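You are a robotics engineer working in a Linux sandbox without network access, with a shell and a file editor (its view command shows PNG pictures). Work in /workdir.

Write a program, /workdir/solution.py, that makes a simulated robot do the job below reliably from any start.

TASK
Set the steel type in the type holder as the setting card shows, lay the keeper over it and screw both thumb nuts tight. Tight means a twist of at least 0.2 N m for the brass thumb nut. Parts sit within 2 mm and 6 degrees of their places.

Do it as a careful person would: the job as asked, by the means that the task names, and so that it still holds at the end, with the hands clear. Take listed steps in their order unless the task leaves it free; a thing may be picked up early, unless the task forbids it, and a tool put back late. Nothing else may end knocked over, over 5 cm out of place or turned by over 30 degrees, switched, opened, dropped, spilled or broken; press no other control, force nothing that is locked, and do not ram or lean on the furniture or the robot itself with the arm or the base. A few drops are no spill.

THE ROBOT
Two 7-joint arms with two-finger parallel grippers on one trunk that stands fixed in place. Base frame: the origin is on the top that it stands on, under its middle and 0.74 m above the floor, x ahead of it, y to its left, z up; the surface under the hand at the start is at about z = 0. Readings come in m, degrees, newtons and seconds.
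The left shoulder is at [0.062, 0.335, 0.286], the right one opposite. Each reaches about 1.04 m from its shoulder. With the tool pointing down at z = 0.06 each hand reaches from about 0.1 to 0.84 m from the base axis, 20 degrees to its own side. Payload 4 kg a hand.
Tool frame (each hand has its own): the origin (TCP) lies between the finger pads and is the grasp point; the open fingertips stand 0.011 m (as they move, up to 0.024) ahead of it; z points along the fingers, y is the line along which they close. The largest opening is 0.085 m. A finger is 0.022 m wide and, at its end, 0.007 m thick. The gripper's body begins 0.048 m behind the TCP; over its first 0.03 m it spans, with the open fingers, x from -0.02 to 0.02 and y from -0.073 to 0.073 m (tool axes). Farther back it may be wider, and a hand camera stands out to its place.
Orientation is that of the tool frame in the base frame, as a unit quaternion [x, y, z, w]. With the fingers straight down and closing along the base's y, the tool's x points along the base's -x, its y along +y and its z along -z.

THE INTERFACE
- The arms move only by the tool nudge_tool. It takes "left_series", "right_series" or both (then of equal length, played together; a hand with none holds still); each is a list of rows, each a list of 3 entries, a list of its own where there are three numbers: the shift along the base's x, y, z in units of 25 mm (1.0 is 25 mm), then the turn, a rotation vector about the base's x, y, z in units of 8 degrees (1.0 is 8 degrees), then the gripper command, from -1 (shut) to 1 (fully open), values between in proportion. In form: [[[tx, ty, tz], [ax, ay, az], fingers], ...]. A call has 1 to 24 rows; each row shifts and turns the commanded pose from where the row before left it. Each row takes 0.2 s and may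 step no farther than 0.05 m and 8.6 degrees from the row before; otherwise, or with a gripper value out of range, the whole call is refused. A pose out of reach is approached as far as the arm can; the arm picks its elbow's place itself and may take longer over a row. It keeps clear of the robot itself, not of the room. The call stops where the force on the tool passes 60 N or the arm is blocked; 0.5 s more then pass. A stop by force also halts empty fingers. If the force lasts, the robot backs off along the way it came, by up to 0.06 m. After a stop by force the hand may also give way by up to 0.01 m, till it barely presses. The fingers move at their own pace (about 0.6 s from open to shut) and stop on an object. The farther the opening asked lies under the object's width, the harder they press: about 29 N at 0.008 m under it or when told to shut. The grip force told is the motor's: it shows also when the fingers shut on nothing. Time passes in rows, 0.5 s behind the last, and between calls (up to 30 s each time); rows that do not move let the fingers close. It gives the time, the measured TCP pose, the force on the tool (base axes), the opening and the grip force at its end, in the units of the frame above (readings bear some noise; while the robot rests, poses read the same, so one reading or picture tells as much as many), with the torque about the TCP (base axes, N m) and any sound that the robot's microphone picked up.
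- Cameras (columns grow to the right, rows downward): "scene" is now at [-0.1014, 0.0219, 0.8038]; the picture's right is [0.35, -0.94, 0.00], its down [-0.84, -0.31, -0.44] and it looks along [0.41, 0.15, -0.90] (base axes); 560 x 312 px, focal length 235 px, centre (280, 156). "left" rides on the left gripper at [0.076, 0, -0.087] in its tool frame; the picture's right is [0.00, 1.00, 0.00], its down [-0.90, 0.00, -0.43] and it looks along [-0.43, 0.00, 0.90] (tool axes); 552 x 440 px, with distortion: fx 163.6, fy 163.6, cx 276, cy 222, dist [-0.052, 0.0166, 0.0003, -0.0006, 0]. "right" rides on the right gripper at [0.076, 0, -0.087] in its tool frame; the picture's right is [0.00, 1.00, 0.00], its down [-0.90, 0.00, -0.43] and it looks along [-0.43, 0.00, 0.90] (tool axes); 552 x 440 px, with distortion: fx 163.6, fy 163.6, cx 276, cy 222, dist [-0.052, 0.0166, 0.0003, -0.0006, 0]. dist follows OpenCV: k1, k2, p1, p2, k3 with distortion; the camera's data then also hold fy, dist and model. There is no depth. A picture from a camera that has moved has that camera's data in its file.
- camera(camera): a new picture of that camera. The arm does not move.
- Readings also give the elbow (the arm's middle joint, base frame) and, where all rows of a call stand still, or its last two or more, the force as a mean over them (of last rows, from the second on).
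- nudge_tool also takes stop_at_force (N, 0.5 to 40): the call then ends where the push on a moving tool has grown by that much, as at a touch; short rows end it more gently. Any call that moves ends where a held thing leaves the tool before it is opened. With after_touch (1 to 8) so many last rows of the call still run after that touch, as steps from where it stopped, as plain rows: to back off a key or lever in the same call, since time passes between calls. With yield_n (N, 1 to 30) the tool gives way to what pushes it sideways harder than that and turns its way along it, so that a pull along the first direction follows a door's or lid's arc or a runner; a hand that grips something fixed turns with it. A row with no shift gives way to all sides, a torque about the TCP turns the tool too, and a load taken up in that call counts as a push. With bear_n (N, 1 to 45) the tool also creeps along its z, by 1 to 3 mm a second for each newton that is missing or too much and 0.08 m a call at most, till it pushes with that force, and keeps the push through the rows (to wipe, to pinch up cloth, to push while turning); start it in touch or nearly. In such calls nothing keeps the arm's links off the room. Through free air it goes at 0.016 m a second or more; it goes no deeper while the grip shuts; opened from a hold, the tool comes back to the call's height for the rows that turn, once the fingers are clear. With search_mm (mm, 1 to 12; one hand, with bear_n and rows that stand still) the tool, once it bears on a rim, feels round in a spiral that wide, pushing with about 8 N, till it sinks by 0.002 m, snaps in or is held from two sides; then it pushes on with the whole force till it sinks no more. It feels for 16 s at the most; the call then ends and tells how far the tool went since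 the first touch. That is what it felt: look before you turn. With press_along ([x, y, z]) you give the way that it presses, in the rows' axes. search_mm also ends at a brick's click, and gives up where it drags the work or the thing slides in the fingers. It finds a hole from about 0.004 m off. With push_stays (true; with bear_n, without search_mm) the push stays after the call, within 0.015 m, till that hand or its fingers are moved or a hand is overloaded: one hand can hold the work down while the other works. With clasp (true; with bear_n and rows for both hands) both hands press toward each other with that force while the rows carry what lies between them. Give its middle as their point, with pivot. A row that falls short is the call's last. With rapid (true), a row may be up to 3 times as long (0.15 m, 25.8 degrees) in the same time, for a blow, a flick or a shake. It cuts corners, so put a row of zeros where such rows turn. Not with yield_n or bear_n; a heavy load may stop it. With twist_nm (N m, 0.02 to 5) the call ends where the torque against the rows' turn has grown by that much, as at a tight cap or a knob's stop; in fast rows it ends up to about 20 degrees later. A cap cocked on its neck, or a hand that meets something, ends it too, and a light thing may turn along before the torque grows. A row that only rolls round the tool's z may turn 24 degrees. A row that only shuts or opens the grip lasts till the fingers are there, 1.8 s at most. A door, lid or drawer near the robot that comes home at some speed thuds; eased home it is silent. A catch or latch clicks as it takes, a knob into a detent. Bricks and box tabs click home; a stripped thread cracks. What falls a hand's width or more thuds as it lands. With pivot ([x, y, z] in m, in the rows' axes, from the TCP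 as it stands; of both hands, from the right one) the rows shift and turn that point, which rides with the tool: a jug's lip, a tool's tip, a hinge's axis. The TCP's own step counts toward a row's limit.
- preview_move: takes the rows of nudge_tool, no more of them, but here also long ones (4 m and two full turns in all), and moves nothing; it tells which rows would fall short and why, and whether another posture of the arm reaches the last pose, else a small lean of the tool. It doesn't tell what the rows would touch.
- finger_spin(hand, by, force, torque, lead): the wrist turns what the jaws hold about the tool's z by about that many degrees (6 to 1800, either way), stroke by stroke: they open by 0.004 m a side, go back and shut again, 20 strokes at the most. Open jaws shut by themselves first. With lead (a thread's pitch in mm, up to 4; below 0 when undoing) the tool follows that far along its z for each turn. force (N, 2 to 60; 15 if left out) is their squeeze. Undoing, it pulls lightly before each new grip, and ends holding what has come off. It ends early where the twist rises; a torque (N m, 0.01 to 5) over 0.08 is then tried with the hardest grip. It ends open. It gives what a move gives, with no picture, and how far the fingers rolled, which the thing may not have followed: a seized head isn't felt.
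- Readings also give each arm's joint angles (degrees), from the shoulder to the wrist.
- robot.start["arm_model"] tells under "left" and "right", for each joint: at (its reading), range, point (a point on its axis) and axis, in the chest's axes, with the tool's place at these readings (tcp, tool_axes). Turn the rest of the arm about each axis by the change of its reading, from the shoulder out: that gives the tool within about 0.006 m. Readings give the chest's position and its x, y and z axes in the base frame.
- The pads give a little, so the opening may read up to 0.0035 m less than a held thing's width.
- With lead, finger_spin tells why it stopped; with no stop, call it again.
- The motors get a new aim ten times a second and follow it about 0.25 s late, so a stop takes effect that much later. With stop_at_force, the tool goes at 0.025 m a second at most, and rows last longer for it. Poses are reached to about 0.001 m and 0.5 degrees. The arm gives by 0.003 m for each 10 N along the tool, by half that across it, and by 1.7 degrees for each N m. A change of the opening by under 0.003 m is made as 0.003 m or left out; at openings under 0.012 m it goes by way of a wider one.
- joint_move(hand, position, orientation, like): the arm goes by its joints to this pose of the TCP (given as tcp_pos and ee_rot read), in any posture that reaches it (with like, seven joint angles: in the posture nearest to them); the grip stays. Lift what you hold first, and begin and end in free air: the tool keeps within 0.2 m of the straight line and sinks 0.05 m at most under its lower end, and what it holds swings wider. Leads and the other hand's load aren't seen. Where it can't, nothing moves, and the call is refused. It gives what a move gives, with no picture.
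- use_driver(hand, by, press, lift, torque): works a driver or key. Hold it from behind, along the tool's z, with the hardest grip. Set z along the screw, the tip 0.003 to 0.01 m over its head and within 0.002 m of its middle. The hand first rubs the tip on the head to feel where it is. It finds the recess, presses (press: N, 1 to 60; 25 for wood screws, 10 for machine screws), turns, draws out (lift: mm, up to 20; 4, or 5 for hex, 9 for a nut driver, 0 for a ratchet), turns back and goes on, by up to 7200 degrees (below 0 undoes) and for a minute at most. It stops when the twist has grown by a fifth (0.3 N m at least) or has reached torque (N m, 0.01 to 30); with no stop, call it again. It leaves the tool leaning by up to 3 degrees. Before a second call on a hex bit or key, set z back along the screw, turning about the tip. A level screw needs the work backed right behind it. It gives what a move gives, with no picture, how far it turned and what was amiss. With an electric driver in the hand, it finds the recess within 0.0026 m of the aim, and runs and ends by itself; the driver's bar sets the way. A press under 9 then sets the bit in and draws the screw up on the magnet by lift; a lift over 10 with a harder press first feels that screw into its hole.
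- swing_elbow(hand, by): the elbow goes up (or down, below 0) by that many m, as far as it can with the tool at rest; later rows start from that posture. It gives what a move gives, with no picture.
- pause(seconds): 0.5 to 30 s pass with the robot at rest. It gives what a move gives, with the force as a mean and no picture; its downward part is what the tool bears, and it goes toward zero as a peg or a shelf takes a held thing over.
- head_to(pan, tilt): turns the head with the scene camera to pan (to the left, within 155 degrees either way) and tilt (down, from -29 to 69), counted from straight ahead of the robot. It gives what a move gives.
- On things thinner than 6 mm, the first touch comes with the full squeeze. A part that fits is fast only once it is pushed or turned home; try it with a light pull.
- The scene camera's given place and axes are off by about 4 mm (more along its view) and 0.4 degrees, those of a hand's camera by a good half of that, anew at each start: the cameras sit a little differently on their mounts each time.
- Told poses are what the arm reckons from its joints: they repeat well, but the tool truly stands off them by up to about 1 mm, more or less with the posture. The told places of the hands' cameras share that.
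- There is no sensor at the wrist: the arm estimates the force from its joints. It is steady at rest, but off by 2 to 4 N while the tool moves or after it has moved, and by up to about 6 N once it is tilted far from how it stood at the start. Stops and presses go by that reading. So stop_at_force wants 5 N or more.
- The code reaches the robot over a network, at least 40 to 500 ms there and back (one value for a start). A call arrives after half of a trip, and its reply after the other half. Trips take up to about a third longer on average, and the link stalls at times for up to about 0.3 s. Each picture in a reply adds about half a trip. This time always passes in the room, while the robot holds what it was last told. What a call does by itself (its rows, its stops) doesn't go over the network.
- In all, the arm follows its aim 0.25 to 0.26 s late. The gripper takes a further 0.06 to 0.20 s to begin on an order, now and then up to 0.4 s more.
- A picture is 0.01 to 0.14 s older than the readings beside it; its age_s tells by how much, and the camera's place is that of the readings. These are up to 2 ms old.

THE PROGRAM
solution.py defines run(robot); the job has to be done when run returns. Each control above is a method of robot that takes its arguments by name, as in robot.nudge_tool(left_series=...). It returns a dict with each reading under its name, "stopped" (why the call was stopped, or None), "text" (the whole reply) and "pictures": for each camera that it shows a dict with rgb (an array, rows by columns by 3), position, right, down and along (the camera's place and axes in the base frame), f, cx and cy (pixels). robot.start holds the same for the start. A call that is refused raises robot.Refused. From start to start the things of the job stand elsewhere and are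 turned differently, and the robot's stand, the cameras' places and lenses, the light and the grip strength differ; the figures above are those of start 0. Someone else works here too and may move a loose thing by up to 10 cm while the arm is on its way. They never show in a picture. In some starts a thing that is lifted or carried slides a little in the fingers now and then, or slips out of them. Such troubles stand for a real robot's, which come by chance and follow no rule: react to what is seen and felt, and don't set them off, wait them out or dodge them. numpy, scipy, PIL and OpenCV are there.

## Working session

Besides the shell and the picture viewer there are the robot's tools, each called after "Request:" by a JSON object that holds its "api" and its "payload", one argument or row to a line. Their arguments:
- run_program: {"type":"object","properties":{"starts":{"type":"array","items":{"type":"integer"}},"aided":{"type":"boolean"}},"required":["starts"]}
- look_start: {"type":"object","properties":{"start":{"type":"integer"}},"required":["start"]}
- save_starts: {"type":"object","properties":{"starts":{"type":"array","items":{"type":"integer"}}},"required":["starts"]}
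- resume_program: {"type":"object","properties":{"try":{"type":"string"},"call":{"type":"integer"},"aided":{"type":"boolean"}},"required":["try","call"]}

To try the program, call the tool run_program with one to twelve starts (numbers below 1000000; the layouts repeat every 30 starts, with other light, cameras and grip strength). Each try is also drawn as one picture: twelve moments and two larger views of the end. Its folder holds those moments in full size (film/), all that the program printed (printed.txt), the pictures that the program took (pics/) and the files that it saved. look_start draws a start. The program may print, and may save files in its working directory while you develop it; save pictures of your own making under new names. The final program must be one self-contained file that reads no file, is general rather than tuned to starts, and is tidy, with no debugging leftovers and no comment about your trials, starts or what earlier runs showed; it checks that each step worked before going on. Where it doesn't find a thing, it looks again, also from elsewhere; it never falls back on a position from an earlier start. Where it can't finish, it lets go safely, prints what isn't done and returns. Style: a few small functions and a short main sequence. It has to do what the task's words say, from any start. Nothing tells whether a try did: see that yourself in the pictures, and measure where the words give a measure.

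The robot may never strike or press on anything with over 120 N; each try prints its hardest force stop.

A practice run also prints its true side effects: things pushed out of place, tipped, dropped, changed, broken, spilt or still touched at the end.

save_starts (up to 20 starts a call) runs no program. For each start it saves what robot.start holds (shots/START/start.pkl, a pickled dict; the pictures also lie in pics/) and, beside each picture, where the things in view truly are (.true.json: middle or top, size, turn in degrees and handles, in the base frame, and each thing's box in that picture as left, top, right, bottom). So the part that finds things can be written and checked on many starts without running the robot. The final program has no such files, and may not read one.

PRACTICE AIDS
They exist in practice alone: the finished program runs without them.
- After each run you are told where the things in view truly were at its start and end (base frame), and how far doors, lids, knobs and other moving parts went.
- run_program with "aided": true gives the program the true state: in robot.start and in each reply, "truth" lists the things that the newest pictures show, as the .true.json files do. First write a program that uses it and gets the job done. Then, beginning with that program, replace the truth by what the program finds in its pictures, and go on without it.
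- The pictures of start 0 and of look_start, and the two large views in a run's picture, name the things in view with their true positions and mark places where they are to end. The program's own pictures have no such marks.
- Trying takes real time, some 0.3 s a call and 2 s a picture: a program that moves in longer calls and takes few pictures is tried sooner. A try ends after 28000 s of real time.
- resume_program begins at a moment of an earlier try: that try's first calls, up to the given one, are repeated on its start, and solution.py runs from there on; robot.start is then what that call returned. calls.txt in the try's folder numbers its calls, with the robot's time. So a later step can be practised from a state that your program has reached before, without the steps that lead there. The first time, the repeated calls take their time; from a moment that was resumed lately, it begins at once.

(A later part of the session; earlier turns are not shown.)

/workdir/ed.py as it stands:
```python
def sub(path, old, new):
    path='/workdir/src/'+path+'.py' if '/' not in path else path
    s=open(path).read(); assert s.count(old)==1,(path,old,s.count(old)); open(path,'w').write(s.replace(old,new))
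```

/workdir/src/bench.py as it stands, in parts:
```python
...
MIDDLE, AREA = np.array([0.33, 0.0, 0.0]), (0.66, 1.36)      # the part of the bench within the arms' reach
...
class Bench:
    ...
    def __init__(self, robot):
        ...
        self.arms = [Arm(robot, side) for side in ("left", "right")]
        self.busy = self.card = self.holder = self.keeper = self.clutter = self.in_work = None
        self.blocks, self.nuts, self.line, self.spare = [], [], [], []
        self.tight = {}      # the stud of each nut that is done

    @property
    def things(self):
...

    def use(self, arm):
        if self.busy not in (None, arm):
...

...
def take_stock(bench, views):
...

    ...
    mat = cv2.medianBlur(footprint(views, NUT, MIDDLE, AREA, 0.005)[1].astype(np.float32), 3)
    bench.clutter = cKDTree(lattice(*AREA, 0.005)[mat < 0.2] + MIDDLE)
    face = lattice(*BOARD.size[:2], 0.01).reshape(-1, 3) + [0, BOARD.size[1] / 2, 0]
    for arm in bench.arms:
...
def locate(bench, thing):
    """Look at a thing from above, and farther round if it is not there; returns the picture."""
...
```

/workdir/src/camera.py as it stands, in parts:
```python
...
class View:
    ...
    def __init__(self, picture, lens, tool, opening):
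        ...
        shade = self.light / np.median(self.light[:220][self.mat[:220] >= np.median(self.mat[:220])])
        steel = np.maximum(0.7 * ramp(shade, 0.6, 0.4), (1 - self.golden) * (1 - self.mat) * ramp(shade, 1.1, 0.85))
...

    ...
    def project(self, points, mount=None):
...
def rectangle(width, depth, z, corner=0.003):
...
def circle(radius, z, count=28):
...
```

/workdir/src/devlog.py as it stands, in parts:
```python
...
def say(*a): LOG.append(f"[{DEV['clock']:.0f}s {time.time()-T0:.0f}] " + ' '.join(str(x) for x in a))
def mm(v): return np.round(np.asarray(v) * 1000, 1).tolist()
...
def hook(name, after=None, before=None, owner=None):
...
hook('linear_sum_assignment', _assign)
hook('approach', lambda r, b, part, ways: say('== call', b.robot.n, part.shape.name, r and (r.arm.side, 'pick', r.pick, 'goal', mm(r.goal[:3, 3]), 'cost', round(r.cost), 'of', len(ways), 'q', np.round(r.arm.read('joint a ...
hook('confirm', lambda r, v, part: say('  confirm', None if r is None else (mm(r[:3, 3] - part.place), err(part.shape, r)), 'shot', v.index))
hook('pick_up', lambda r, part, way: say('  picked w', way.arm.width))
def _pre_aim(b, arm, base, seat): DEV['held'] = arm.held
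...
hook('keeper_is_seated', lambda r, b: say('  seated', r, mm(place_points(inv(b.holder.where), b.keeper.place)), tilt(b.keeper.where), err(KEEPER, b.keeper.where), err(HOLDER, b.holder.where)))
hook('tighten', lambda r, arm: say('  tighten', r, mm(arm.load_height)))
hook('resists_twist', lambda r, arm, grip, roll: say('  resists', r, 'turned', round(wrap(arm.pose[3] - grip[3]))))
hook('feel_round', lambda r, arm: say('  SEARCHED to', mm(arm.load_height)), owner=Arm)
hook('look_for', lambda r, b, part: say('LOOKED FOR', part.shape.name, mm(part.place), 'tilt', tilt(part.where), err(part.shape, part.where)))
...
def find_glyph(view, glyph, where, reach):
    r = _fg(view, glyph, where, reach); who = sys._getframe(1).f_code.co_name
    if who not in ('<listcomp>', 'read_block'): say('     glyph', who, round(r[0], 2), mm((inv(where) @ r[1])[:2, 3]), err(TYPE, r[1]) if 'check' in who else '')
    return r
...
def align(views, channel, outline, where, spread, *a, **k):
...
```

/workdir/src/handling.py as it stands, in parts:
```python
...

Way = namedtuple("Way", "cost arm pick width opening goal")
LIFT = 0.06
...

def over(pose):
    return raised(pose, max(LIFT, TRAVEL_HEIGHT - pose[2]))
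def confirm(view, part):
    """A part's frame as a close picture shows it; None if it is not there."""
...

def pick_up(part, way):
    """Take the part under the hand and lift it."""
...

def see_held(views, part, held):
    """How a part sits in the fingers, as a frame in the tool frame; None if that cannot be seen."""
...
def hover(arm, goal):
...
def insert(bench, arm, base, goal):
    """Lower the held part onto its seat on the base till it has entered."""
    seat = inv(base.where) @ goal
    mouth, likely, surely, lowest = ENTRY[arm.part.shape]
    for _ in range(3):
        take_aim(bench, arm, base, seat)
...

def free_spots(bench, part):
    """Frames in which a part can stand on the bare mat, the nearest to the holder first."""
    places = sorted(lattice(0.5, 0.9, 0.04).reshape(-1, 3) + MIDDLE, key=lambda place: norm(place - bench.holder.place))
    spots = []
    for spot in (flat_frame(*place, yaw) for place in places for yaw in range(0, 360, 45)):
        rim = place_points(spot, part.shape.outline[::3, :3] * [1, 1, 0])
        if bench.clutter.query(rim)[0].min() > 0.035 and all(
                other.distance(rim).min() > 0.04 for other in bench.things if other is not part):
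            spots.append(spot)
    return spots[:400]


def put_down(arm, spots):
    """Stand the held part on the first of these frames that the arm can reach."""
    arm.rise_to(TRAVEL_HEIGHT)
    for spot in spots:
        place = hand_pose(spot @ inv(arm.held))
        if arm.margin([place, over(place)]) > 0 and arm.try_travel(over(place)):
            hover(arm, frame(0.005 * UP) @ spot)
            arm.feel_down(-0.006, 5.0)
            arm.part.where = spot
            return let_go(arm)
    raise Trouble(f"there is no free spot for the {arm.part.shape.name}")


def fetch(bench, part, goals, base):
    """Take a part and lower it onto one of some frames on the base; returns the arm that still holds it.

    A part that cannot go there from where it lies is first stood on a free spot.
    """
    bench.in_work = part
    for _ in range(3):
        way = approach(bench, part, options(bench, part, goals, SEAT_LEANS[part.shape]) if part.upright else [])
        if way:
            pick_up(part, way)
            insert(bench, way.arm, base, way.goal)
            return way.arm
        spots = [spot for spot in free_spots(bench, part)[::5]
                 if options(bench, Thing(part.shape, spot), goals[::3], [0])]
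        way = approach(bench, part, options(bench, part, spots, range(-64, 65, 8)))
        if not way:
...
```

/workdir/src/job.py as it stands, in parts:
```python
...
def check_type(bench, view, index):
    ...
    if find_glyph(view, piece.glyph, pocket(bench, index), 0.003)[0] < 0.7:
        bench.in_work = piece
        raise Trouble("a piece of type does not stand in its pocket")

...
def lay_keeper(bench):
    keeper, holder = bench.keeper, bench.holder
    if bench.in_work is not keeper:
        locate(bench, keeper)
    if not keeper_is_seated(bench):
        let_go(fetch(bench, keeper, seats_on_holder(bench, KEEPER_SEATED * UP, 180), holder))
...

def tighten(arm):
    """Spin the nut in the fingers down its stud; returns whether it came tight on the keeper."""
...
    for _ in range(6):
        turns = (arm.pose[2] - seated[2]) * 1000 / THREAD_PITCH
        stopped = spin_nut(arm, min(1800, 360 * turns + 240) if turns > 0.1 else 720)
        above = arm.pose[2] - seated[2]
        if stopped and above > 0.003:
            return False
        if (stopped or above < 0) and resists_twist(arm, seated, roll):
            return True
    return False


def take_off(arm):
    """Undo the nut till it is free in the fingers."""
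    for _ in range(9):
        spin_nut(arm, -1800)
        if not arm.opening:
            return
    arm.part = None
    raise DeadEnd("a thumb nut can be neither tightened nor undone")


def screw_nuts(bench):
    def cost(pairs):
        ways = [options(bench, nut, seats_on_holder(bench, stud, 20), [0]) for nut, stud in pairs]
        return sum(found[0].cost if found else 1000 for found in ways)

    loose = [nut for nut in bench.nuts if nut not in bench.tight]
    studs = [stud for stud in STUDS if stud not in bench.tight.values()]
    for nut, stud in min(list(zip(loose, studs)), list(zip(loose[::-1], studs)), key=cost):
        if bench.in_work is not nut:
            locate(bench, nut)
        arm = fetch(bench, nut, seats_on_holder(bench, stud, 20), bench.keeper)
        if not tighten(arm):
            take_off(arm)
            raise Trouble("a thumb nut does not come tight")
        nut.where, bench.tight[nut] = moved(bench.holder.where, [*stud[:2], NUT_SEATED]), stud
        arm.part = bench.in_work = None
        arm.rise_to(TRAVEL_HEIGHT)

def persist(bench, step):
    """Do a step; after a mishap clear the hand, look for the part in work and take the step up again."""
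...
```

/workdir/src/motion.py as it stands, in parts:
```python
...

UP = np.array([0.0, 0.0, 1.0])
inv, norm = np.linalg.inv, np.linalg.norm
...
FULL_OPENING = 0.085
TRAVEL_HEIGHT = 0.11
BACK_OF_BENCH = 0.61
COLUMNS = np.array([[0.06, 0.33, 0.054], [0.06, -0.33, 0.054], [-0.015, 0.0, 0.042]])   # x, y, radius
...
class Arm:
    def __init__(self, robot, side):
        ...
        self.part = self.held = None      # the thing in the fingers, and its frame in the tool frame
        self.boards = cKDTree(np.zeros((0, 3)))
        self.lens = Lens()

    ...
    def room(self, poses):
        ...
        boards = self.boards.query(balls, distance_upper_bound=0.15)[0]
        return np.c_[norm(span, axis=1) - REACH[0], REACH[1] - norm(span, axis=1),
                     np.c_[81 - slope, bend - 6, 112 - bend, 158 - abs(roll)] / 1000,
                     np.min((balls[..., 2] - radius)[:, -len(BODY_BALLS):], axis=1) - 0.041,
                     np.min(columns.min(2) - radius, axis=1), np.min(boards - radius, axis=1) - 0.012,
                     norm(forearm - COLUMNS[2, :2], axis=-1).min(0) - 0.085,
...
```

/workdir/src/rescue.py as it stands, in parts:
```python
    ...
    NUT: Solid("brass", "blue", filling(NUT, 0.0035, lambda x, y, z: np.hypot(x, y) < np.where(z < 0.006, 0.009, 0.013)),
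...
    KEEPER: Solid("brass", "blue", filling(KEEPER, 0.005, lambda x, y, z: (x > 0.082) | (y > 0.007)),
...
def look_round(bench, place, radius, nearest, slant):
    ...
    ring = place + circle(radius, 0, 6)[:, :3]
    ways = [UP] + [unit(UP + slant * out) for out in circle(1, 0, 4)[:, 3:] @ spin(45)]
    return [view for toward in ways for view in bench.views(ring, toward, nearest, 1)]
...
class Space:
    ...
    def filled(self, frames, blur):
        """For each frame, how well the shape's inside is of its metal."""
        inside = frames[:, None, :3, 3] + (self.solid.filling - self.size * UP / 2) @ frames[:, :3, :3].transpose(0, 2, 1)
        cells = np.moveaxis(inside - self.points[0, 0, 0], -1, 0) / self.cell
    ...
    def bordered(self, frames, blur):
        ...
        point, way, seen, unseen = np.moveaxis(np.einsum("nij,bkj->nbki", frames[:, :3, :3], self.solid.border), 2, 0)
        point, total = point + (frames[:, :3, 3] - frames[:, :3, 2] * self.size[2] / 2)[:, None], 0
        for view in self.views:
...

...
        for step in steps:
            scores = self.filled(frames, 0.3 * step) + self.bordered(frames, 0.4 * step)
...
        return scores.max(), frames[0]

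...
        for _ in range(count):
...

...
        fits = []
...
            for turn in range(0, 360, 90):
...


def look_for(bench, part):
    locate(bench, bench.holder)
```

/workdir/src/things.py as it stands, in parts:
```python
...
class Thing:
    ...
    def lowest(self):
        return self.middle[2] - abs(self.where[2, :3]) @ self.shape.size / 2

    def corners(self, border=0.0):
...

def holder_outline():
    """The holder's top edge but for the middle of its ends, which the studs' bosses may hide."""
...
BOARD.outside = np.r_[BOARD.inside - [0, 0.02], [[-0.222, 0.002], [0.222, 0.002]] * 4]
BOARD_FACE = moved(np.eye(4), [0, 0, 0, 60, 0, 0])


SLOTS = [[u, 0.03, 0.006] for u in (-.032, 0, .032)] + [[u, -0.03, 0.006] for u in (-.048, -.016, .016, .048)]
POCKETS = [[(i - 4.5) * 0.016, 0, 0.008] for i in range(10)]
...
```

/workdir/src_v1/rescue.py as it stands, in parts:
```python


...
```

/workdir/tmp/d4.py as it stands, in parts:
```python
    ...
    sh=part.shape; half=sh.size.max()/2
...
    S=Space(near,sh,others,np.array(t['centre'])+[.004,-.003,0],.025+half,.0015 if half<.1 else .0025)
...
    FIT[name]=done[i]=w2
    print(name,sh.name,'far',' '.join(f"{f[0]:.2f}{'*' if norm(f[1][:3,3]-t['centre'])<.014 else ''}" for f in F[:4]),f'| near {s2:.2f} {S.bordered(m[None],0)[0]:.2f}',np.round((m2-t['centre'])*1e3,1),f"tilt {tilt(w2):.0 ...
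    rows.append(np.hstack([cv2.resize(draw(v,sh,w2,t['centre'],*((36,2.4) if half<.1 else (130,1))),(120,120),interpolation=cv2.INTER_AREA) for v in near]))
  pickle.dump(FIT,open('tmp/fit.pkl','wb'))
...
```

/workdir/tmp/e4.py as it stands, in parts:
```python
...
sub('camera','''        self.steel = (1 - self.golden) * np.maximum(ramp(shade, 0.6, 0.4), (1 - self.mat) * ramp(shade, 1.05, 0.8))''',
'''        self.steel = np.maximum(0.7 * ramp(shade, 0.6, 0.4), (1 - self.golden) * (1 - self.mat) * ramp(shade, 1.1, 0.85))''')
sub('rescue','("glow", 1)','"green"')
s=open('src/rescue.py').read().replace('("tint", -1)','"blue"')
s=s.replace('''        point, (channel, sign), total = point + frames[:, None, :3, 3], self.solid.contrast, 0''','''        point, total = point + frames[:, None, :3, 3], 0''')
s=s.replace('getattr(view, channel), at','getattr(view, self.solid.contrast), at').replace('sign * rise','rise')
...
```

```bash
cd /workdir && cat > tmp/e5.py <<'EOF'
from ed import sub
sub('camera','''        self.steel = np.maximum(0.7 * ramp(shade, 0.6, 0.4), (1 - self.golden) * (1 - self.mat) * ramp(shade, 1.1, 0.85))''',
'''        steel = np.maximum(0.7 * ramp(shade, 0.6, 0.4), (1 - self.golden) * (1 - self.mat) * ramp(shade, 1.1, 0.85))
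        self.steel = cv2.morphologyEx(steel, cv2.MORPH_CLOSE, np.ones((5, 5)))''')
s=open('src/rescue.py').read()
a=s.index('    def fit(self'); b=s.index('def look_for')
s=s[:a]+'''    def fit(self, frames, steps, level=False):
        """Improve guesses of the shape's middle frame by ever smaller random changes; returns the best with its score."""
        chance, size = np.random.default_rng(0), self.size
        for step in steps:
            scores = self.filled(frames, 0.3 * step) + self.bordered(frames, 0.4 * step)
            frames = frames[np.argsort(-scores)[:25].repeat(10)]
            by = chance.normal(size=(len(frames), 6)) * step * (np.arange(len(frames)) % 10 > 0)[:, None]
            turn = by[:, 3:] / np.sqrt(size @ size - size ** 2) * (abs(frames[:, 2, :3]) if level else 1)
            frames[:, :3, 3] += np.einsum("nij,nj->ni", frames[:, :3, :3], by[:, :3] * np.sqrt(size / size.min()) / 2)
            frames[:, :3, :3] = frames[:, :3, :3] @ Rotation.from_rotvec(turn).as_matrix()
        return scores.max(), frames[0]

    def finds(self, count):
        """Fits at the places that are most of the metal, the best first."""
        blurred, found = gaussian_filter(self.values, 0.003 / self.cell), []
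        for _ in range(count):
            peak = self.points[np.unravel_index(blurred.argmax(), blurred.shape)]
            blurred[norm((self.points - peak)[..., :2], axis=-1) < 0.022] = -1
            starts = np.array([frame(peak, turn) for turn in Rotation.random(1000, 0).as_matrix()])
            found.append(self.fit(starts, np.geomspace(0.012, 0.001, 14)))
        return sorted(found, key=lambda fit: -fit[0])

    def refine(self, middle):
        """The best fit among the ways up in which the shape looks much the same; a low and level one is likelier."""
        upmost = middle[:3, abs(middle[2, :3]).argmax()]
        levelled = frame(middle[:3, 3], Rotation.align_vectors([UP * upmost[2]], [upmost])[0].as_matrix() @ middle[:3, :3])
        fits = []
        for start, bonus in ((middle, 0.0), (levelled, 0.12)):
            for turn in range(0, 360, 90):
                for flip in (0, 180):
                    guess = moved(moved(start, [0, 0, 0, 0, 0, turn]), [0, 0, 0, flip, 0, 0])
                    score, found = self.fit(guess[None], np.geomspace(0.006, 0.0003, 10), bonus > 0)
                    fits.append((score + bonus - 10 * found[2, 3], found, (bonus, turn, flip)))
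        return sorted(fits, key=lambda fit: -fit[0])


'''+s[b:]
s=s.replace('''               np.r_[prism_border(circle(0.0137, 0, 16)[:, :2], 0.006, 0.016, gap=0.006),
                     prism_border(circle(0.009, 0, 12)[:, :2], 0, 0.006, [-1], gap=0.006)]),''','''               prism_border(circle(0.0137, 0, 16)[:, :2], 0.006, 0.016, gap=0.006)),''')
s=s.replace('''        inside = frames[:, None, :3, 3] + self.solid.filling @''','''        inside = frames[:, None, :3, 3] + (self.solid.filling - self.size * UP / 2) @''')
s=s.replace('''point + frames[:, None, :3, 3], 0''','''point + (frames[:, :3, 3] - frames[:, :3, 2] * self.size[2] / 2)[:, None], 0''')
open('src/rescue.py','w').write(s)
s=open('tmp/d4.py').read()
a=s.index('    s1,w1=Space'); b=s.index('    rows.append')
s=s[:a]+'''    F=Space(far,sh,others,part.middle*[1,1,0],.13+half,.003).finds(8); t1=time.time()
    S=Space(near,sh,others,np.array(t['centre'])+[.004,-.003,0],.025+half,.0015 if half<.1 else .0025)
    R=S.refine(S.finds(2)[0][1]); s2,m,_=R[0]; m2=m[:3,3]; w2=moved(m,-sh.size*UP/2)
    FIT[name]=done[i]=w2
    print(name,sh.name,'far',' '.join(f"{f[0]:.2f}{'*' if norm(f[1][:3,3]-t['centre'])<.014 else ''}" for f in F[:4]),f'| near {s2:.2f} {S.bordered(m[None],0)[0]:.2f}',np.round((m2-t['centre'])*1e3,1),f"tilt {tilt(w2):.0f}/{t['tilt']} yaw {heading(w2):.0f}/{t['yaw']:.0f}",[(round(r[0],2),*r[2]) for r in R[:3]],f"t {t1-t0:.0f} {time.time()-t1:.0f}",flush=True)
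'''+s[b:]
open('tmp/d4.py','w').write(s)
EOF
./py tmp/e5.py; timeout 570 ./py tmp/d4.py | cut -c1-200
```

```text
3.0 type far 1.64* 0.74 0.66 0.64 | near 1.57 0.62 [-0.4 -1.8  0.4] tilt 90/90 yaw -20/-47 [(1.57, 0.12, 0, 0), (1.46, 0.0, 0, 0), (1.4, 0.12, 180, 0)] t 9 9
3.1 type far 1.79* 0.71 0.70 0.62 | near 1.42 0.77 [-0.4 -1.7  1.2] tilt 0/0 yaw -89/-87 [(1.42, 0.12, 0, 0), (1.31, 0.0, 0, 0), (1.15, 0.12, 0, 180)] t 8 9
3.2 type far 1.56* 1.40 1.37 0.52 | near 1.52 0.60 [-0.5 -0.3  0.1] tilt 90/90 yaw -106/-75 [(1.52, 0.12, 0, 0), (1.4, 0.0, 0, 0), (1.36, 0.12, 180, 0)] t 8 8
3.3 type far 1.35 1.26* 1.25* 1.17* | near 0.92 0.29 [-0.6 -2.5  0.4] tilt 90/90 yaw 149/22 [(0.92, 0.12, 270, 180), (0.9, 0.12, 90, 180), (0.84, 0.0, 270, 180)] t 7 7
3.4 type far 1.28* 1.18* 0.55 0.55 | near 1.35 0.51 [-0.3 -0.2 -0.4] tilt 90/90 yaw 129/102 [(1.35, 0.12, 0, 0), (1.23, 0.0, 0, 0), (1.09, 0.12, 180, 0)] t 7 9
3.5 nut far 1.86* 0.34 0.30 0.30 | near 1.81 0.88 [-0.3 -2.   2.1] tilt 180/180 yaw -144/160 [(1.81, 0.12, 270, 0), (1.81, 0.12, 180, 0), (1.81, 0.12, 90, 0)] t 7 7
9.0 type far 1.39* 1.39* 0.72 0.62 | near 1.36 0.40 [ 0.4  0.3 -0.8] tilt 90/90 yaw -33/-35 [(1.36, 0.12, 0, 0), (1.33, 0.12, 180, 180), (1.32, 0.0, 0, 0)] t 8 9
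9.1 type far 1.41* 1.28* 0.64 0.56 | near 1.69 0.73 [ 0.1  0.8 -0. ] tilt 90/90 yaw 3/-78 [(1.69, 0.12, 180, 0), (1.58, 0.0, 180, 0), (1.5, 0.12, 0, 0)] t 8 9
9.2 type far 1.40* 1.35* 0.08 0.05 | near 1.52 0.69 [-1.4  0.7  0.6] tilt 90/90 yaw 162/62 [(1.52, 0.12, 0, 0), (1.44, 0.0, 270, 0), (1.42, 0.0, 0, 0)] t 9 9
9.3 type far 1.30* 1.09* 1.08* 1.00* | near 1.44 0.75 [ 0.2  0.1 -0.4] tilt 90/90 yaw -107/-104 [(1.44, 0.12, 270, 0), (1.31, 0.0, 180, 0), (1.3, 0.0, 270, 0)] t 8 8
9.4 type far 1.51* 0.86 0.77 0.63 | near 1.18 0.62 [-0.3 -0.5 -1.8] tilt 30/27 yaw 19/32 [(1.18, 0.0, 0, 0), (1.02, 0.0, 90, 180), (1.01, 0.0, 180, 180)] t 8 8
9.5 nut far 1.88* 0.33 0.33 0.22 | near 1.88 0.89 [-0.6  0.6 -0.1] tilt 0/0 yaw -82/-109 [(1.88, 0.12, 180, 180), (1.88, 0.12, 270, 180), (1.88, 0.12, 0, 180)] t 6 6
9.6 keeper far 1.64* 1.58* 1.57* 1.55* | near 1.64 0.71 [ 0.6  0.7 -2. ] tilt 0/0 yaw -81/-82 [(1.64, 0.12, 0, 0), (1.63, 0.12, 180, 180), (1.63, 0.12, 0, 180)] t 13 12
19.0 type far 1.44* 0.63 0.62 0.62 | near 1.41 0.85 [-0.5 -0.4 -0.3] tilt 0/0 yaw -93/-95 [(1.41, 0.12, 0, 0), (1.3, 0.0, 0, 0), (1.09, 0.12, 180, 0)] t 8 8
19.1 type far 0.71* 0.39 0.31 0.30 | near 1.11 0.68 [-0.6 -0.7  0.5] tilt 0/0 yaw -100/-97 [(1.11, 0.12, 0, 0), (1.0, 0.0, 0, 0), (0.88, 0.12, 180, 0)] t 12 9
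19.2 type far 1.35* 0.37 0.34 0.33 | near 1.32 0.40 [-0.9  1.5  2.3] tilt 90/90 yaw 100/24 [(1.32, 0.12, 0, 0), (1.31, 0.0, 0, 0), (1.28, 0.12, 180, 0)] t 8 8
19.3 type far 1.35* 1.33* 0.16 0.09 | near 1.52 0.88 [-0.2 -0.3 -0.6] tilt 0/0 yaw -92/-91 [(1.52, 0.12, 0, 180), (1.41, 0.0, 0, 180), (1.28, 0.12, 180, 180)] t 7 8
19.4 type far 1.37* 0.59 0.56 0.50 | near 1.53 0.67 [-0.9 -0.2 -0.6] tilt 90/90 yaw 146/-162 [(1.53, 0.12, 0, 0), (1.41, 0.0, 0, 0), (1.28, 0.12, 180, 0)] t 7 8
19.6 keeper far 1.77* 1.77* 1.76* 1.76* | near 1.62 0.73 [ 0.4  0.7 -2.6] tilt 0/180 yaw -103/-103 [(1.62, 0.12, 180, 0), (1.62, 0.12, 180, 180), (1.62, 0.12, 0, 180)] t 14 10
23.0 type far 1.68* 1.68* 1.53* 1.52* | near 1.39 0.56 [-1.   0.  -0.6] tilt 90/90 yaw -75/-24 [(1.39, 0.12, 0, 0), (1.26, 0.0, 0, 0), (1.26, 0.12, 180, 0)] t 7 7
23.1 type far 1.28* 0.74 0.64 0.60 | near 1.26 0.65 [-0.8 -0.  -0.2] tilt 0/0 yaw -95/-91 [(1.26, 0.12, 0, 0), (1.15, 0.0, 0, 0), (0.99, 0.12, 270, 0)] t 7 8
23.2 type far 1.46* 0.60 0.58 0.51 | near 1.48 0.67 [-0.5 -0.1 -0.6] tilt 90/90 yaw -158/86 [(1.48, 0.12, 0, 0), (1.36, 0.0, 0, 0), (1.18, 0.12, 180, 0)] t 7 8
23.3 type far 1.50* 1.24* 1.22* 1.20* | near 1.28 0.44 [-0.9 -0.  -0.8] tilt 90/90 yaw 15/0 [(1.28, 0.12, 0, 0), (1.18, 0.0, 0, 0), (1.05, 0.12, 180, 0)] t 7 8
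23.4 type far 1.42* 1.28* 0.76 0.61 | near 1.35 0.43 [-0.9  0.6 -0.7] tilt 90/90 yaw 9/-108 [(1.35, 0.12, 180, 0), (1.23, 0.12, 0, 0), (1.22, 0.0, 0, 0)] t 8 8
23.5 type far 0.92* 0.92* 0.79 0.76 | near 0.66 0.28 [ 6.8 -0.2  5.8] tilt 150/119 yaw 87/-94 [(0.66, 0.0, 0, 0), (0.52, 0.0, 270, 0), (0.51, 0.0, 90, 0)] t 8 9
23.6 nut far 1.83* 0.54 0.53 0.53 | near 1.87 0.89 [-1.2  0.2 -0.2] tilt 180/180 yaw 10/101 [(1.87, 0.12, 0, 0), (1.87, 0.12, 90, 0), (1.87, 0.12, 270, 0)] t 7 6
23.7 keeper far 1.67* 1.66* 1.66* 1.66* | near 1.44 0.74 [-0.5 -0.2 -2. ] tilt 37/140 yaw 96/-84 [(1.44, 0.0, 180, 0), (1.44, 0.0, 0, 0), (1.43, 0.0, 180, 180)] t 14 11
```

```bash
cd /workdir && cat > tmp/d7.py <<'EOF'
import sys,time; sys.path.insert(0,'/workdir/tmp')
from d4 import *
for name,b,part,t,far,near,done,i in all_cases(['23.7']):
    r=[x for v in near for x in v.s['truth'] if x['name']=='keeper rest'][0]; print(r['centre'],r['yaw'])
    W=flat_frame(*r['centre'][:2],0,r['yaw']); ims=[]
    boxes=[(W,(.2,.044,.008))]+[(moved(W,[x,0,0]),(.012,.044,.018)) for x in(-.075,.075)]+[(moved(b.holder.where,[x,0,0]),(.024,.024,.0365)) for x in(-.105,.105)]
    for v in near[1:5]:
        c=np.r_[(W[:2,3]+b.holder.place[:2])/2,0]; R=130;k=2.2
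        im=crop(v,c,None,R,k); p0=v.project(c)
        for w,s in boxes:
            P=place_points(w,[[x*s[0]/2,y*s[1]/2,s[2]] for x,y in((1,1),(-1,1),(-1,-1),(1,-1))])
            cv2.polylines(im,[((v.project(P)-p0+R)*k).round().astype(np.int32)],True,(255,0,0),1)
        ims.append(im)
    save('tmp/a.png',np.vstack([np.hstack(ims[:2]),np.hstack(ims[2:])]))
EOF
./py tmp/d7.py
```

```text
[0.347, 0.122, 0.009] -93.0
```

View /workdir/tmp/a.png

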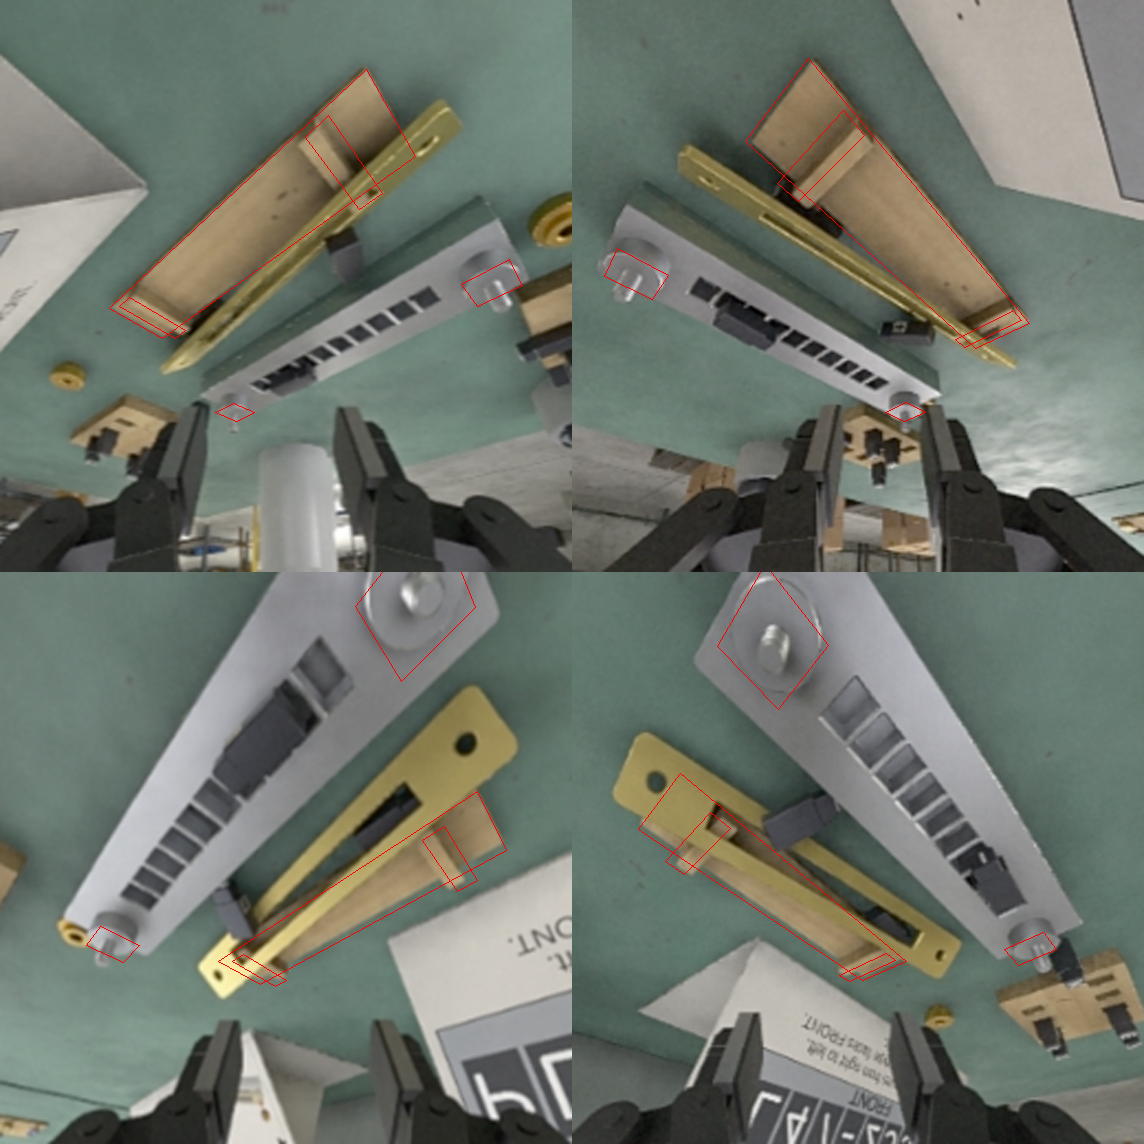

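```bash
cd /workdir && cp -r src src_v2 && cat > tmp/e6.py <<'EOF'
from ed import sub
# ---- motion
sub('motion','''        self.boards = cKDTree(np.zeros((0, 3)))
''','''        self.boards, self.clutter = cKDTree(np.zeros((0, 3))), cKDTree(np.zeros((0, 2)))
''')
sub('motion','''        return np.c_[norm(span, axis=1) - REACH[0]''','''        body, girth = balls[:, -len(BODY_BALLS):], BODY_BALLS[:, 3]
        clutter = np.hypot(self.clutter.query(body[..., :2], distance_upper_bound=0.08)[0],
                           np.maximum(body[..., 2] - CLUTTER_HEIGHT, 0))
        return np.c_[norm(span, axis=1) - REACH[0]''')
sub('motion','''                     np.min((balls[..., 2] - radius)[:, -len(BODY_BALLS):], axis=1) - 0.041,
''','''                     np.min(np.minimum(clutter, body[..., 2] - 0.008) - girth, axis=1),
''')
sub('motion','''TRAVEL_HEIGHT = 0.11
''','''TRAVEL_HEIGHT, CLUTTER_HEIGHT = 0.11, 0.041
''')
# ---- things
sub('things','''        return self.middle[2] - abs(self.where[2, :3]) @ self.shape.size / 2
''','''        return place_points(self.where, np.r_[self.shape.outline[:, :3], self.shape.outline[:, :3] * FLAT])[:, 2].min()
''')
sub('motion','''UP = np.array([0.0, 0.0, 1.0])''','''UP, FLAT = np.array([0.0, 0.0, 1.0]), np.array([1.0, 1.0, 0.0])''')
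sub('things','''BOARD_FACE = moved(np.eye(4), [0, 0, 0, 60, 0, 0])

''','''BOARD_FACE = moved(np.eye(4), [0, 0, 0, 60, 0, 0])
POST, REST_PLATE, REST_BAR = (Shape(name, size, rectangle(*size)) for name, size in (
    ("stud", (0.02, 0.02, 0.053)), ("keeper rest", (0.2, 0.044, 0.006)), ("keeper rest", (0.012, 0.044, 0.0178))))
''')
# ---- bench
sub('bench','''        self.busy = self.card = self.holder = self.keeper = self.clutter = self.in_work = None
        self.blocks, self.nuts, self.line, self.spare = [], [], [], []
        self.tight = {}      # the stud of each nut that is done
''','''        self.busy = self.card = self.holder = self.keeper = self.clutter = self.in_work = None
        self.blocks, self.rest, self.nuts, self.line, self.spare = [], [], [], [], []
        self.to_screw = None      # pairs of a nut and its stud
        self.chance = np.random.default_rng(0)
''')
sub('bench','''    def use(self, arm):''','''    def others(self, part):
        """All that stands on the bench apart from one part."""
        posts = [Thing(POST, moved(self.holder.where, stud * FLAT)) for stud in STUDS]
        return [thing for thing in self.things if thing is not part] + self.rest + posts

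    def take_up(self, part):
        """Begin work on a part: the arms have to keep clear of all else."""
        self.in_work = part
        tops = [place_points(other.where, voxels(other.shape.size, 0.005).reshape(-1, 3)) for other in self.others(part)]
        for arm in self.arms:
            arm.clutter = cKDTree(np.vstack([self.clutter] + tops)[:, :2])

    def use(self, arm):''')
sub('bench','''    bench.clutter = cKDTree(lattice(*AREA, 0.005)[mat < 0.2] + MIDDLE)
''','''    bench.clutter = lattice(*AREA, 0.005)[mat < 0.2] + MIDDLE
    under = moved(bench.keeper.where, -KEEPER_ON_REST * UP)
    bench.rest = [Thing(REST_PLATE, under)] + [Thing(REST_BAR, moved(under, [x, 0, 0])) for x in (-0.07, 0.07)]
''')
# ---- handling
s=open('src/handling.py').read()
a=s.index('Way = namedtuple'); b=s.index('def over(pose)')
s=s[:a]+'''Way = namedtuple("Way", "cost pick start width opening arm place goal", defaults=[None] * 3)
LIFT = 0.06

# Pinches: turn of the hand on the part, depth of the fingertips under its top, its width there, play, cost.
PINCHES = {
    TYPE: [(turn, 0.008, 0.012, 0.009, 18) if turn % 180 else (turn, 0.018, 0.017, 0.015, 0) for turn in range(0, 360, 90)],
    KEEPER: [(turn, depth, 0.034, play, cost) for turn in (0, 180)
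             for depth, play, cost in ((0.008, 0.016, 0), (0.008, 0.008, 20), (0.004, 0.012, 60))],
    NUT: [(turn, 0.0095, 0.027, play, cost) for turn in range(0, 360, 20) for play, cost in ((0.016, 0), (0.008, 20))]}
WAIST = {TYPE: 0.018, KEEPER: 0.0025, NUT: 0.011}      # where along its axis a fallen part is taken
SEAT_LEANS, TURNING_LEANS = {TYPE: range(-36, 37, 4), KEEPER: [0], NUT: [0]}, range(-64, 65, 8)
# Heights of a part's underside: where it meets its seat, under which it has likely and surely entered, the lowest.
ENTRY = {TYPE: (0.0228, 0.0195, 0.018, 0.014), KEEPER: (0.053, 0.04, 0.04, 0.034), NUT: (0.053, 0.0512, 0.0495, 0.044)}
SPIN_STROKE = [-45, -90, -135, -175]


def finger_points(pose, opening):
    """Points on the outside of the fingers."""
    return place_points(tool_frame(pose), [
        [x, side * (opening / 2 + out), tip_ahead(opening) - back] for x in (-0.011, 0, 0.011) for side in (-1, 1)
        for back, out in ((0, 0), (0, 0.008), (0.012, 0.014), (0.025, 0.02), (0.04, 0.03))])


def grips(part, leans):
    """The pinches of a part with these leans of the hand; start is its frame once the pads have squared it up."""
    floor = 0.001 + (0.0 if part.shape is KEEPER else max(0.0, part.lowest))
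    for turn, depth, width, play, cost in PINCHES[part.shape]:
        across = part.where[:3, :3] @ spin(turn)[:, 1]
        if abs(across[2]) > 0.72:
            continue
        start, yaw = turned(part, across, across * FLAT), np.degrees(np.arctan2(-across[0], across[1]))
        height, under, inward = (part.shape.size[2] - depth, 0, 1e-4) if part.upright else (WAIST[part.shape], 0.006, 1.5e-4)
        for lean in leans:
            pose, side = np.r_[place_points(start, height * UP) - under * UP, yaw, lean], np.sign(lean)
            corner = side * spin(yaw)[:, 0] * (0.011 - inward * abs(lean))      # the pads' lowest corner
            pose = shifted(pose, corner + tool_axes(pose) @ [0.011 * side, 0, -tip_ahead(width)])
            pose[2] += max(0.0, floor - finger_points(pose, width)[:, 2].min())
            yield Way(cost + 100 * abs(across[2]), pose, start, width, width + play)


def placings(held, goals):
    """Those of some frames to which a hand can bring what it holds, each with the hand's pose there."""
    tools = np.reshape(goals, (-1, 4, 4)) @ inv(held)
    usable = (abs(tools[:, 2, 1]) < 0.1) & (tools[:, 2, 2] < -0.35)
    return [(goals[i], hand_pose(tools[i])) for i in np.flatnonzero(usable)]


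def options(bench, part, goals, leans):
    """All ways to take a part to one of some frames, the best first."""
    others = [other for other in bench.others(bench.in_work) if other is not part and other.distance(part.middle) < 0.1]
    ways = []
    for way in grips(part, leans):
        fingers = np.vstack([finger_points(way.pick, opening) for opening in (way.opening, way.width)])
        gap = min((other.distance(fingers).min() for other in others), default=1.0)
        if gap > 0:
            ways += [way._replace(cost=way.cost + 5000 * max(0, 0.006 - gap) + max(abs(way.pick[4]), abs(place[4])),
                                  place=place, goal=goal)
                     for goal, place in placings(inv(tool_frame(way.pick)) @ way.start, goals)]
    if not ways:
        return []
    stations = np.array([[way.pick, way.place] for way in ways])
    strokes = SPIN_STROKE if part.shape is NUT and goals[0][2, 3] > KEEPER_SEATED else []
    poses = np.hstack([stations, raised(stations, LIFT)] + [stations[:, 1:] + [0, 0, 0, turn, 0] for turn in strokes])
    found = []
    for arm in bench.arms:
        rolls = abs(arm.posture(poses.reshape(-1, 5))[2]).reshape(len(ways), -1).max(1)
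        found += [way._replace(arm=arm, cost=way.cost + 1500 * max(0, 0.012 - margin) + 0.15 * max(0, roll - 90))
                  for way, margin, roll in zip(ways, arm.margin(poses), rolls) if margin > 0]
    return sorted(found, key=lambda way: way.cost)


def approach(bench, ways):
    """Bring a hand over a part by the first way that the arm can follow to its end; None if there is none."""
    for way in ways[:25]:
        arm = way.arm
        bench.use(arm)
        arm.rise_to(TRAVEL_HEIGHT)
        there, on = arm.route(arm.pose, over(way.pick)), arm.route(over(way.pick), over(way.place))
        if there is not None and on is not None and arm.in_reach(
                np.vstack([there[::3], there[-1], way.pick, there[-1], on[::3], on[-1], way.place])):
            arm.opening = way.opening
            arm.go(there)
            return way
    return None


'''+s[b:]
a=s.index('def pick_up('); b=s.index('def see_held(')
s=s[:a]+'''def grasp(part, way):
    """Close the fingers on the part under the hand."""
    arm = way.arm
    arm.go(raised(way.pick, 0.035), 0.0125)
    where = confirm(arm.look(), Thing(part.shape, way.start, part.glyph)) if part.upright else way.start
    if where is None:
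        raise Trouble(f"the {part.shape.name} is no longer where it was")
    pick, part.where = hand_pose(where @ inv(way.start) @ tool_frame(way.pick)), where
    arm.go(raised(pick, 0.03), 0.008)
    arm.steer(np.zeros(3), pick[:3], [0.02, 0.008, 0.0])
    held = inv(arm.tool) @ part.where
    if abs(arm.set_opening(0.0) - way.width) > 0.004:
        raise Trouble(f"the fingers did not close on the {part.shape.name}")
    arm.part, arm.held = part, held


'''+s[b:]
s=s.replace('''    seat = inv(base.where) @ goal
''','''    seat = inv(base.where) @ goal
    arm.go(over(arm.pose), 0.02)
''')
a=s.index('def free_spots(')
s=s[:a]+'''def free_spots(bench, part):
    """Frames in which a part can stand on the bare mat, the nearest to the holder first."""
    places = sorted(lattice(0.5, 0.9, 0.04).reshape(-1, 3) + MIDDLE, key=lambda place: norm(place - bench.holder.place))
    spots = [flat_frame(*place, yaw) for place in places for yaw in range(0, 360, 45)]
    rims = np.array([place_points(spot, part.shape.outline[::3, :3])[:, :2] for spot in spots])
    return [spot for spot, room in zip(spots, bench.arms[0].clutter.query(rims)[0].min(1)) if room > 0.04][:600:5]


def on_its_side(shape, spot):
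    """The frames in which a shape lies on a spot, tipped over to the front."""
    tipped = moved(moved(spot, shape.size[2] / 2 * np.array([0, 1, 0])), [0, 0, 0, 90, 0, 0])
    sides = [moved(tipped, [0, 0, 0, 0, 0, turn]) for turn in sorted({pinch[0] for pinch in PINCHES[shape]})]
    return [frame(-Thing(shape, side).lowest * UP) @ side for side in sides]


def put_down(arm, spots):
    """Set the held part down in the first of these frames that the arm can reach."""
    arm.go(over(arm.pose) if arm.pose[2] < TRAVEL_HEIGHT else arm.pose, 0.02)
    for spot, place in placings(arm.held, spots):
        if arm.margin([place, over(place)]) > 0 and arm.try_travel(over(place)):
            lowest = min(0.0, finger_points(place, arm.width)[:, 2].min())
            hover(arm, frame((0.005 - lowest) * UP) @ spot)
            arm.feel_down(-0.006, 5.0)
            arm.part.where = spot
            return let_go(arm)
    raise Trouble(f"there is no free spot for the {arm.part.shape.name}")


def stopovers(bench, part, goals):
    """Lists of frames on the mat from which a part can go on toward its goals, the most useful list first."""
    shape, spots = part.shape, free_spots(bench, part)
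    yield [spot for spot in spots if options(bench, Thing(shape, spot), goals[::3], [0])]
    if not part.upright:
        yield spots
    if shape is not KEEPER:
        yield [side for spot in spots for side in on_its_side(shape, spot)
               if can_stand_up(bench, shape, spot)]


def fetch(bench, part, goals, base):
    """Take a part and lower it onto one of some frames on the base; returns the arm that still holds it.

    A part that cannot go there from where it lies is first moved to a free spot and stood up.
    """
    for _ in range(5):
        bench.take_up(part)
        upright = part.upright
        way = approach(bench, options(bench, part, goals, SEAT_LEANS[part.shape]) if upright else [])
        if way:
            grasp(part, way)
            insert(bench, way.arm, base, way.goal)
            return way.arm
        for spots in stopovers(bench, part, goals):
            way = approach(bench, options(bench, part, spots, TURNING_LEANS))
            if way:
                break
        else:
            break
        grasp(part, way)
        put_down(way.arm, [way.goal] + spots)
        if not (upright and part.upright):
            look_for(bench, part)
    raise Trouble(f"no hand can take the {part.shape.name} to its place")


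def clear_hand(bench):
    """After a mishap, put down what is still held and lift the hand clear."""
    arm = bench.busy
    if arm is None:
        return
    arm.reply = bench.robot.pause(seconds=1.0)
    if arm.part and arm.width > 0.006:
        spots = free_spots(bench, arm.part)
        put_down(arm, spots + [side for spot in spots for side in on_its_side(arm.part.shape, spot)])
    elif arm.part:
        arm.part.where, arm.part = arm.tool @ arm.held, None
    if not arm.opening:
        arm.set_opening(arm.width + 0.011)
    arm.rise_to(TRAVEL_HEIGHT)
'''
s=s.replace('''    if shape is not KEEPER:
        yield [side for spot in spots for side in on_its_side(shape, spot)
               if can_stand_up(bench, shape, spot)]
''','''    if shape is not KEEPER:
        lying = [(spot, on_its_side(shape, spot)) for spot in spots[:60]]
        yield [side for spot, sides in lying if options(bench, Thing(shape, sides[0]), [spot], [-40, 40, 48, 56])
               for side in sides]
''')
open('src/handling.py','w').write(s)
sub('things','''def holder_outline():''','''def turned(thing, direction, onto):
    """A thing's frame, turned about its middle so that one direction falls on another."""
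    return frame(thing.middle, Rotation.align_vectors([onto], [direction])[0].as_matrix()) @ frame(-thing.middle) @ thing.where


def holder_outline():''')
# ---- job
s=open('src/job.py').read()
s=s.replace('''        bench.in_work = piece
''','''        bench.take_up(piece)
''')
a=s.index('def tighten('); b=s.index('def persist(')
s=s[:a]+'''def tighten(arm):
    """Spin the nut in the fingers down its stud; returns whether it came tight on the keeper."""
    seated, roll = raised(arm.pose, NUT_SEATED - arm.load_height), arm.roll
    arm.part = None
    for _ in range(6):
        turns = (arm.pose[2] - seated[2]) * 1000 / THREAD_PITCH
        stopped = spin_nut(arm, min(1800, 360 * turns + 240) if turns > 0.1 else 720)
        above = arm.pose[2] - seated[2]
        if stopped and above > 0.0055:
            return False
        if (stopped or above < 0) and resists_twist(arm, seated, roll):
            return True
    return False


def take_off(arm, nut):
    """Undo the nut till it is free in the fingers."""
    for _ in range(9):
        spin_nut(arm, -1800)
        if not arm.opening:
            arm.part = nut
            return
    raise DeadEnd("a thumb nut can be neither tightened nor undone")


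def start_nut(bench, nut, stud):
    """Set a nut on its stud, or take hold of it where it already sits there; returns the arm."""
    miss = place_points(inv(bench.holder.where), nut.place) - stud
    if not (nut.upright and norm(miss[:2]) < 0.004 and -0.015 < miss[2] < -0.0015):
        return fetch(bench, nut, seats_on_holder(bench, stud, 20), bench.keeper)
    way = approach(bench, options(bench, nut, [nut.where], [0]))
    if not way:
        raise Trouble("the thumb nut on its stud cannot be reached")
    grasp(nut, way)
    return way.arm


def screw_nuts(bench):
    def cost(pairs):
        ways = [options(bench, nut, seats_on_holder(bench, stud, 20), [0]) for nut, stud in pairs]
        return sum(found[0].cost if found else 1000 for found in ways)

    if bench.to_screw is None:
        bench.to_screw = min(list(zip(bench.nuts, STUDS)), list(zip(bench.nuts[::-1], STUDS)), key=cost)
    while bench.to_screw:
        nut, stud = bench.to_screw[0]
        if bench.in_work is not nut:
            bench.take_up(nut)
            locate(bench, nut)
        arm = start_nut(bench, nut, stud)
        nut.where = moved(bench.holder.where, [*stud[:2], NUT_SEATED])
        if not tighten(arm):
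            take_off(arm, nut)
            raise Trouble("a thumb nut does not come tight")
        bench.in_work, bench.to_screw = None, bench.to_screw[1:]
        arm.rise_to(TRAVEL_HEIGHT)


'''+s[b:]
s=s.replace('''    if bench.in_work is not keeper:
        locate''','''    if bench.in_work is not keeper:
        bench.take_up(keeper)
        locate''')
open('src/job.py','w').write(s)
# ---- rescue
s=open('src/rescue.py').read()
a=s.index('    def refine(')
s=s[:a]+'''    def refine(self, middle):
        """The best fit among the ways up in which the shape looks much the same; a low and level one is likelier."""
        upmost = middle[:3, abs(middle[2, :3]).argmax()]
        levelling = Rotation.align_vectors([UP * upmost[2]], [upmost])[0].as_matrix()
        fits = []
        for axes, level in ((middle[:3, :3], False), (levelling @ middle[:3, :3], True)):
            for way in Rotation.from_euler("ZX", [[turn, flip] for turn in range(0, 360, 90) for flip in (0, 180)], True):
                score, found = self.fit(frame(middle[:3, 3], axes @ way.as_matrix())[None], np.geomspace(.006, .0003, 10), level)
                fits.append((score + 0.12 * level - 10 * found[2, 3], found))
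        return max(fits, key=lambda fit: fit[0])[1]


def stands_at(views, piece, where):
    """Whether pictures from several sides show a type's glyph just where it would be in a frame."""
    return sum(find_glyph(view, piece.glyph, where, 0.0025)[0] > 0.65 for view in views) >= 3


def look_closely(bench, part, place):
    """Look for a part at a place from close by and note its frame; returns whether it is there."""
    shape, others = part.shape, bench.others(part)
    views = look_round(bench, place, shape.size.max() / 2 + 0.015, 0.125, 0.9)
    if shape is TYPE:
        seats = [moved(block.where, slot) for block in bench.blocks for slot in SLOTS]
        for where in [part.where] + seats + [moved(bench.holder.where, pocket) for pocket in POCKETS]:
            taken = any(other.shape is TYPE and other.bears(Thing(TYPE, where)) for other in others)
            if norm((where[:3, 3] - place) * FLAT) < 0.04 and not taken and stands_at(views, part, where):
                part.where = where
                return True
    space = Space(views, shape, others, place, shape.size.max() / 2 + 0.025, 0.0025 if shape is KEEPER else 0.0015)
    middle = space.refine(space.finds(3)[0][1])
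    if space.bordered(middle[None], 0)[0] < 0.27 or space.filled(middle[None], 0)[0] < 0.25:
        return False
    if shape is KEEPER and middle[2, 2] < 0:
        middle = moved(middle, [0, 0, 0, 180, 0, 0])
    part.where = moved(middle, -shape.size * UP / 2)
    if part.upright and shape is not TYPE:
        part.where = align(views, shape.edge, shape.outline, part.where, [0.002, 0.002, 0.003, 0, 0, 1])[0]
    sunk = [other.corners()[0, 2] - part.lowest for other in others if other.bears(part)] + [-part.lowest]
    part.where = frame(max([0.0] + [depth for depth in sunk if depth < 0.004]) * UP) @ part.where
    return True


def look_for(bench, part):
    """Find out where and which way up a part lies, in ever wider circles round where it last was."""
    for base in [bench.holder] + bench.blocks:
        if base.distance(part.middle) < 0.15 or base is bench.holder:
            locate(bench, base)
    last = part.middle * FLAT
    if look_closely(bench, part, last + min(part.middle[2], 0.03) * UP):
        return
    for place in last + np.r_[[[0, 0, 0]], circle(0.16, 0, 5)[:, :3]]:
        views = look_round(bench, place, 0.12, 0.2, 0.5)
        finds = Space(views, part.shape, bench.others(part), place, part.shape.size.max() / 2 + 0.13, 0.003).finds(8) if views else []
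        if any(score > 0.65 and look_closely(bench, part, middle[:3, 3]) for score, middle in finds[:2]):
            return
    raise Trouble(f"a {part.shape.name} has fallen and is not to be found")
'''
s=s.replace('''circle(1, 0, 4)[:, 3:] @ spin(45)]''','''circle(1, 0, 4)[:, 3:] @ spin(bench.chance.uniform(0, 90))]''')
open('src/rescue.py','w').write(s)
s=open('src/devlog.py').read()
s=s.replace('''hook('approach', lambda r, b, part, ways: say('== call', b.robot.n, part.shape.name, r and (r.arm.side, 'pick', r.pick, 'goal',''','''hook('approach', lambda r, b, ways: say('== call', b.robot.n, b.in_work.shape.name, r and (r.arm.side, 'pick', r.pick, 'place', r.place, 'goal',''')
s=s.replace("hook('pick_up',","hook('grasp',").replace("'  tighten', r, mm(arm.load_height))","'  tighten', r, mm(arm.pose[2]))")
s=s.replace("hook('feel_round'","""hook('look_closely', lambda r, b, part, place: say('  closely at', mm(place), r, 'shot', len(SHOTS)))
hook('refine', lambda r, S, m: say('  refined', mm(r[:3, 3]), 'up', r[2, :3], 'border', S.bordered(r[None], 0), 'filled', S.filled(r[None], 0), 'views', len(S.views)), owner=Space)
hook('finds', lambda r, S, n: say('  finds', [(round(float(s), 2), mm(m[:3, 3])) for s, m in r[:3]]), owner=Space)
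hook('put_down', lambda r, arm, spots: say('  put down', arm.pose))
hook('feel_round'""")
s=s.replace("if who not in ('<listcomp>', 'read_block')","if who not in ('<listcomp>', '<genexpr>', 'read_block')")
open('src/devlog.py','w').write(s)
EOF
./py tmp/e6.py && ./build.sh devlog.py && grep -n "carried\|pick_up\|\.tight\b" src/{motion,camera,things,glyphs,bench,handling,rescue,job}.py
```

```text
1661 solution.py
```

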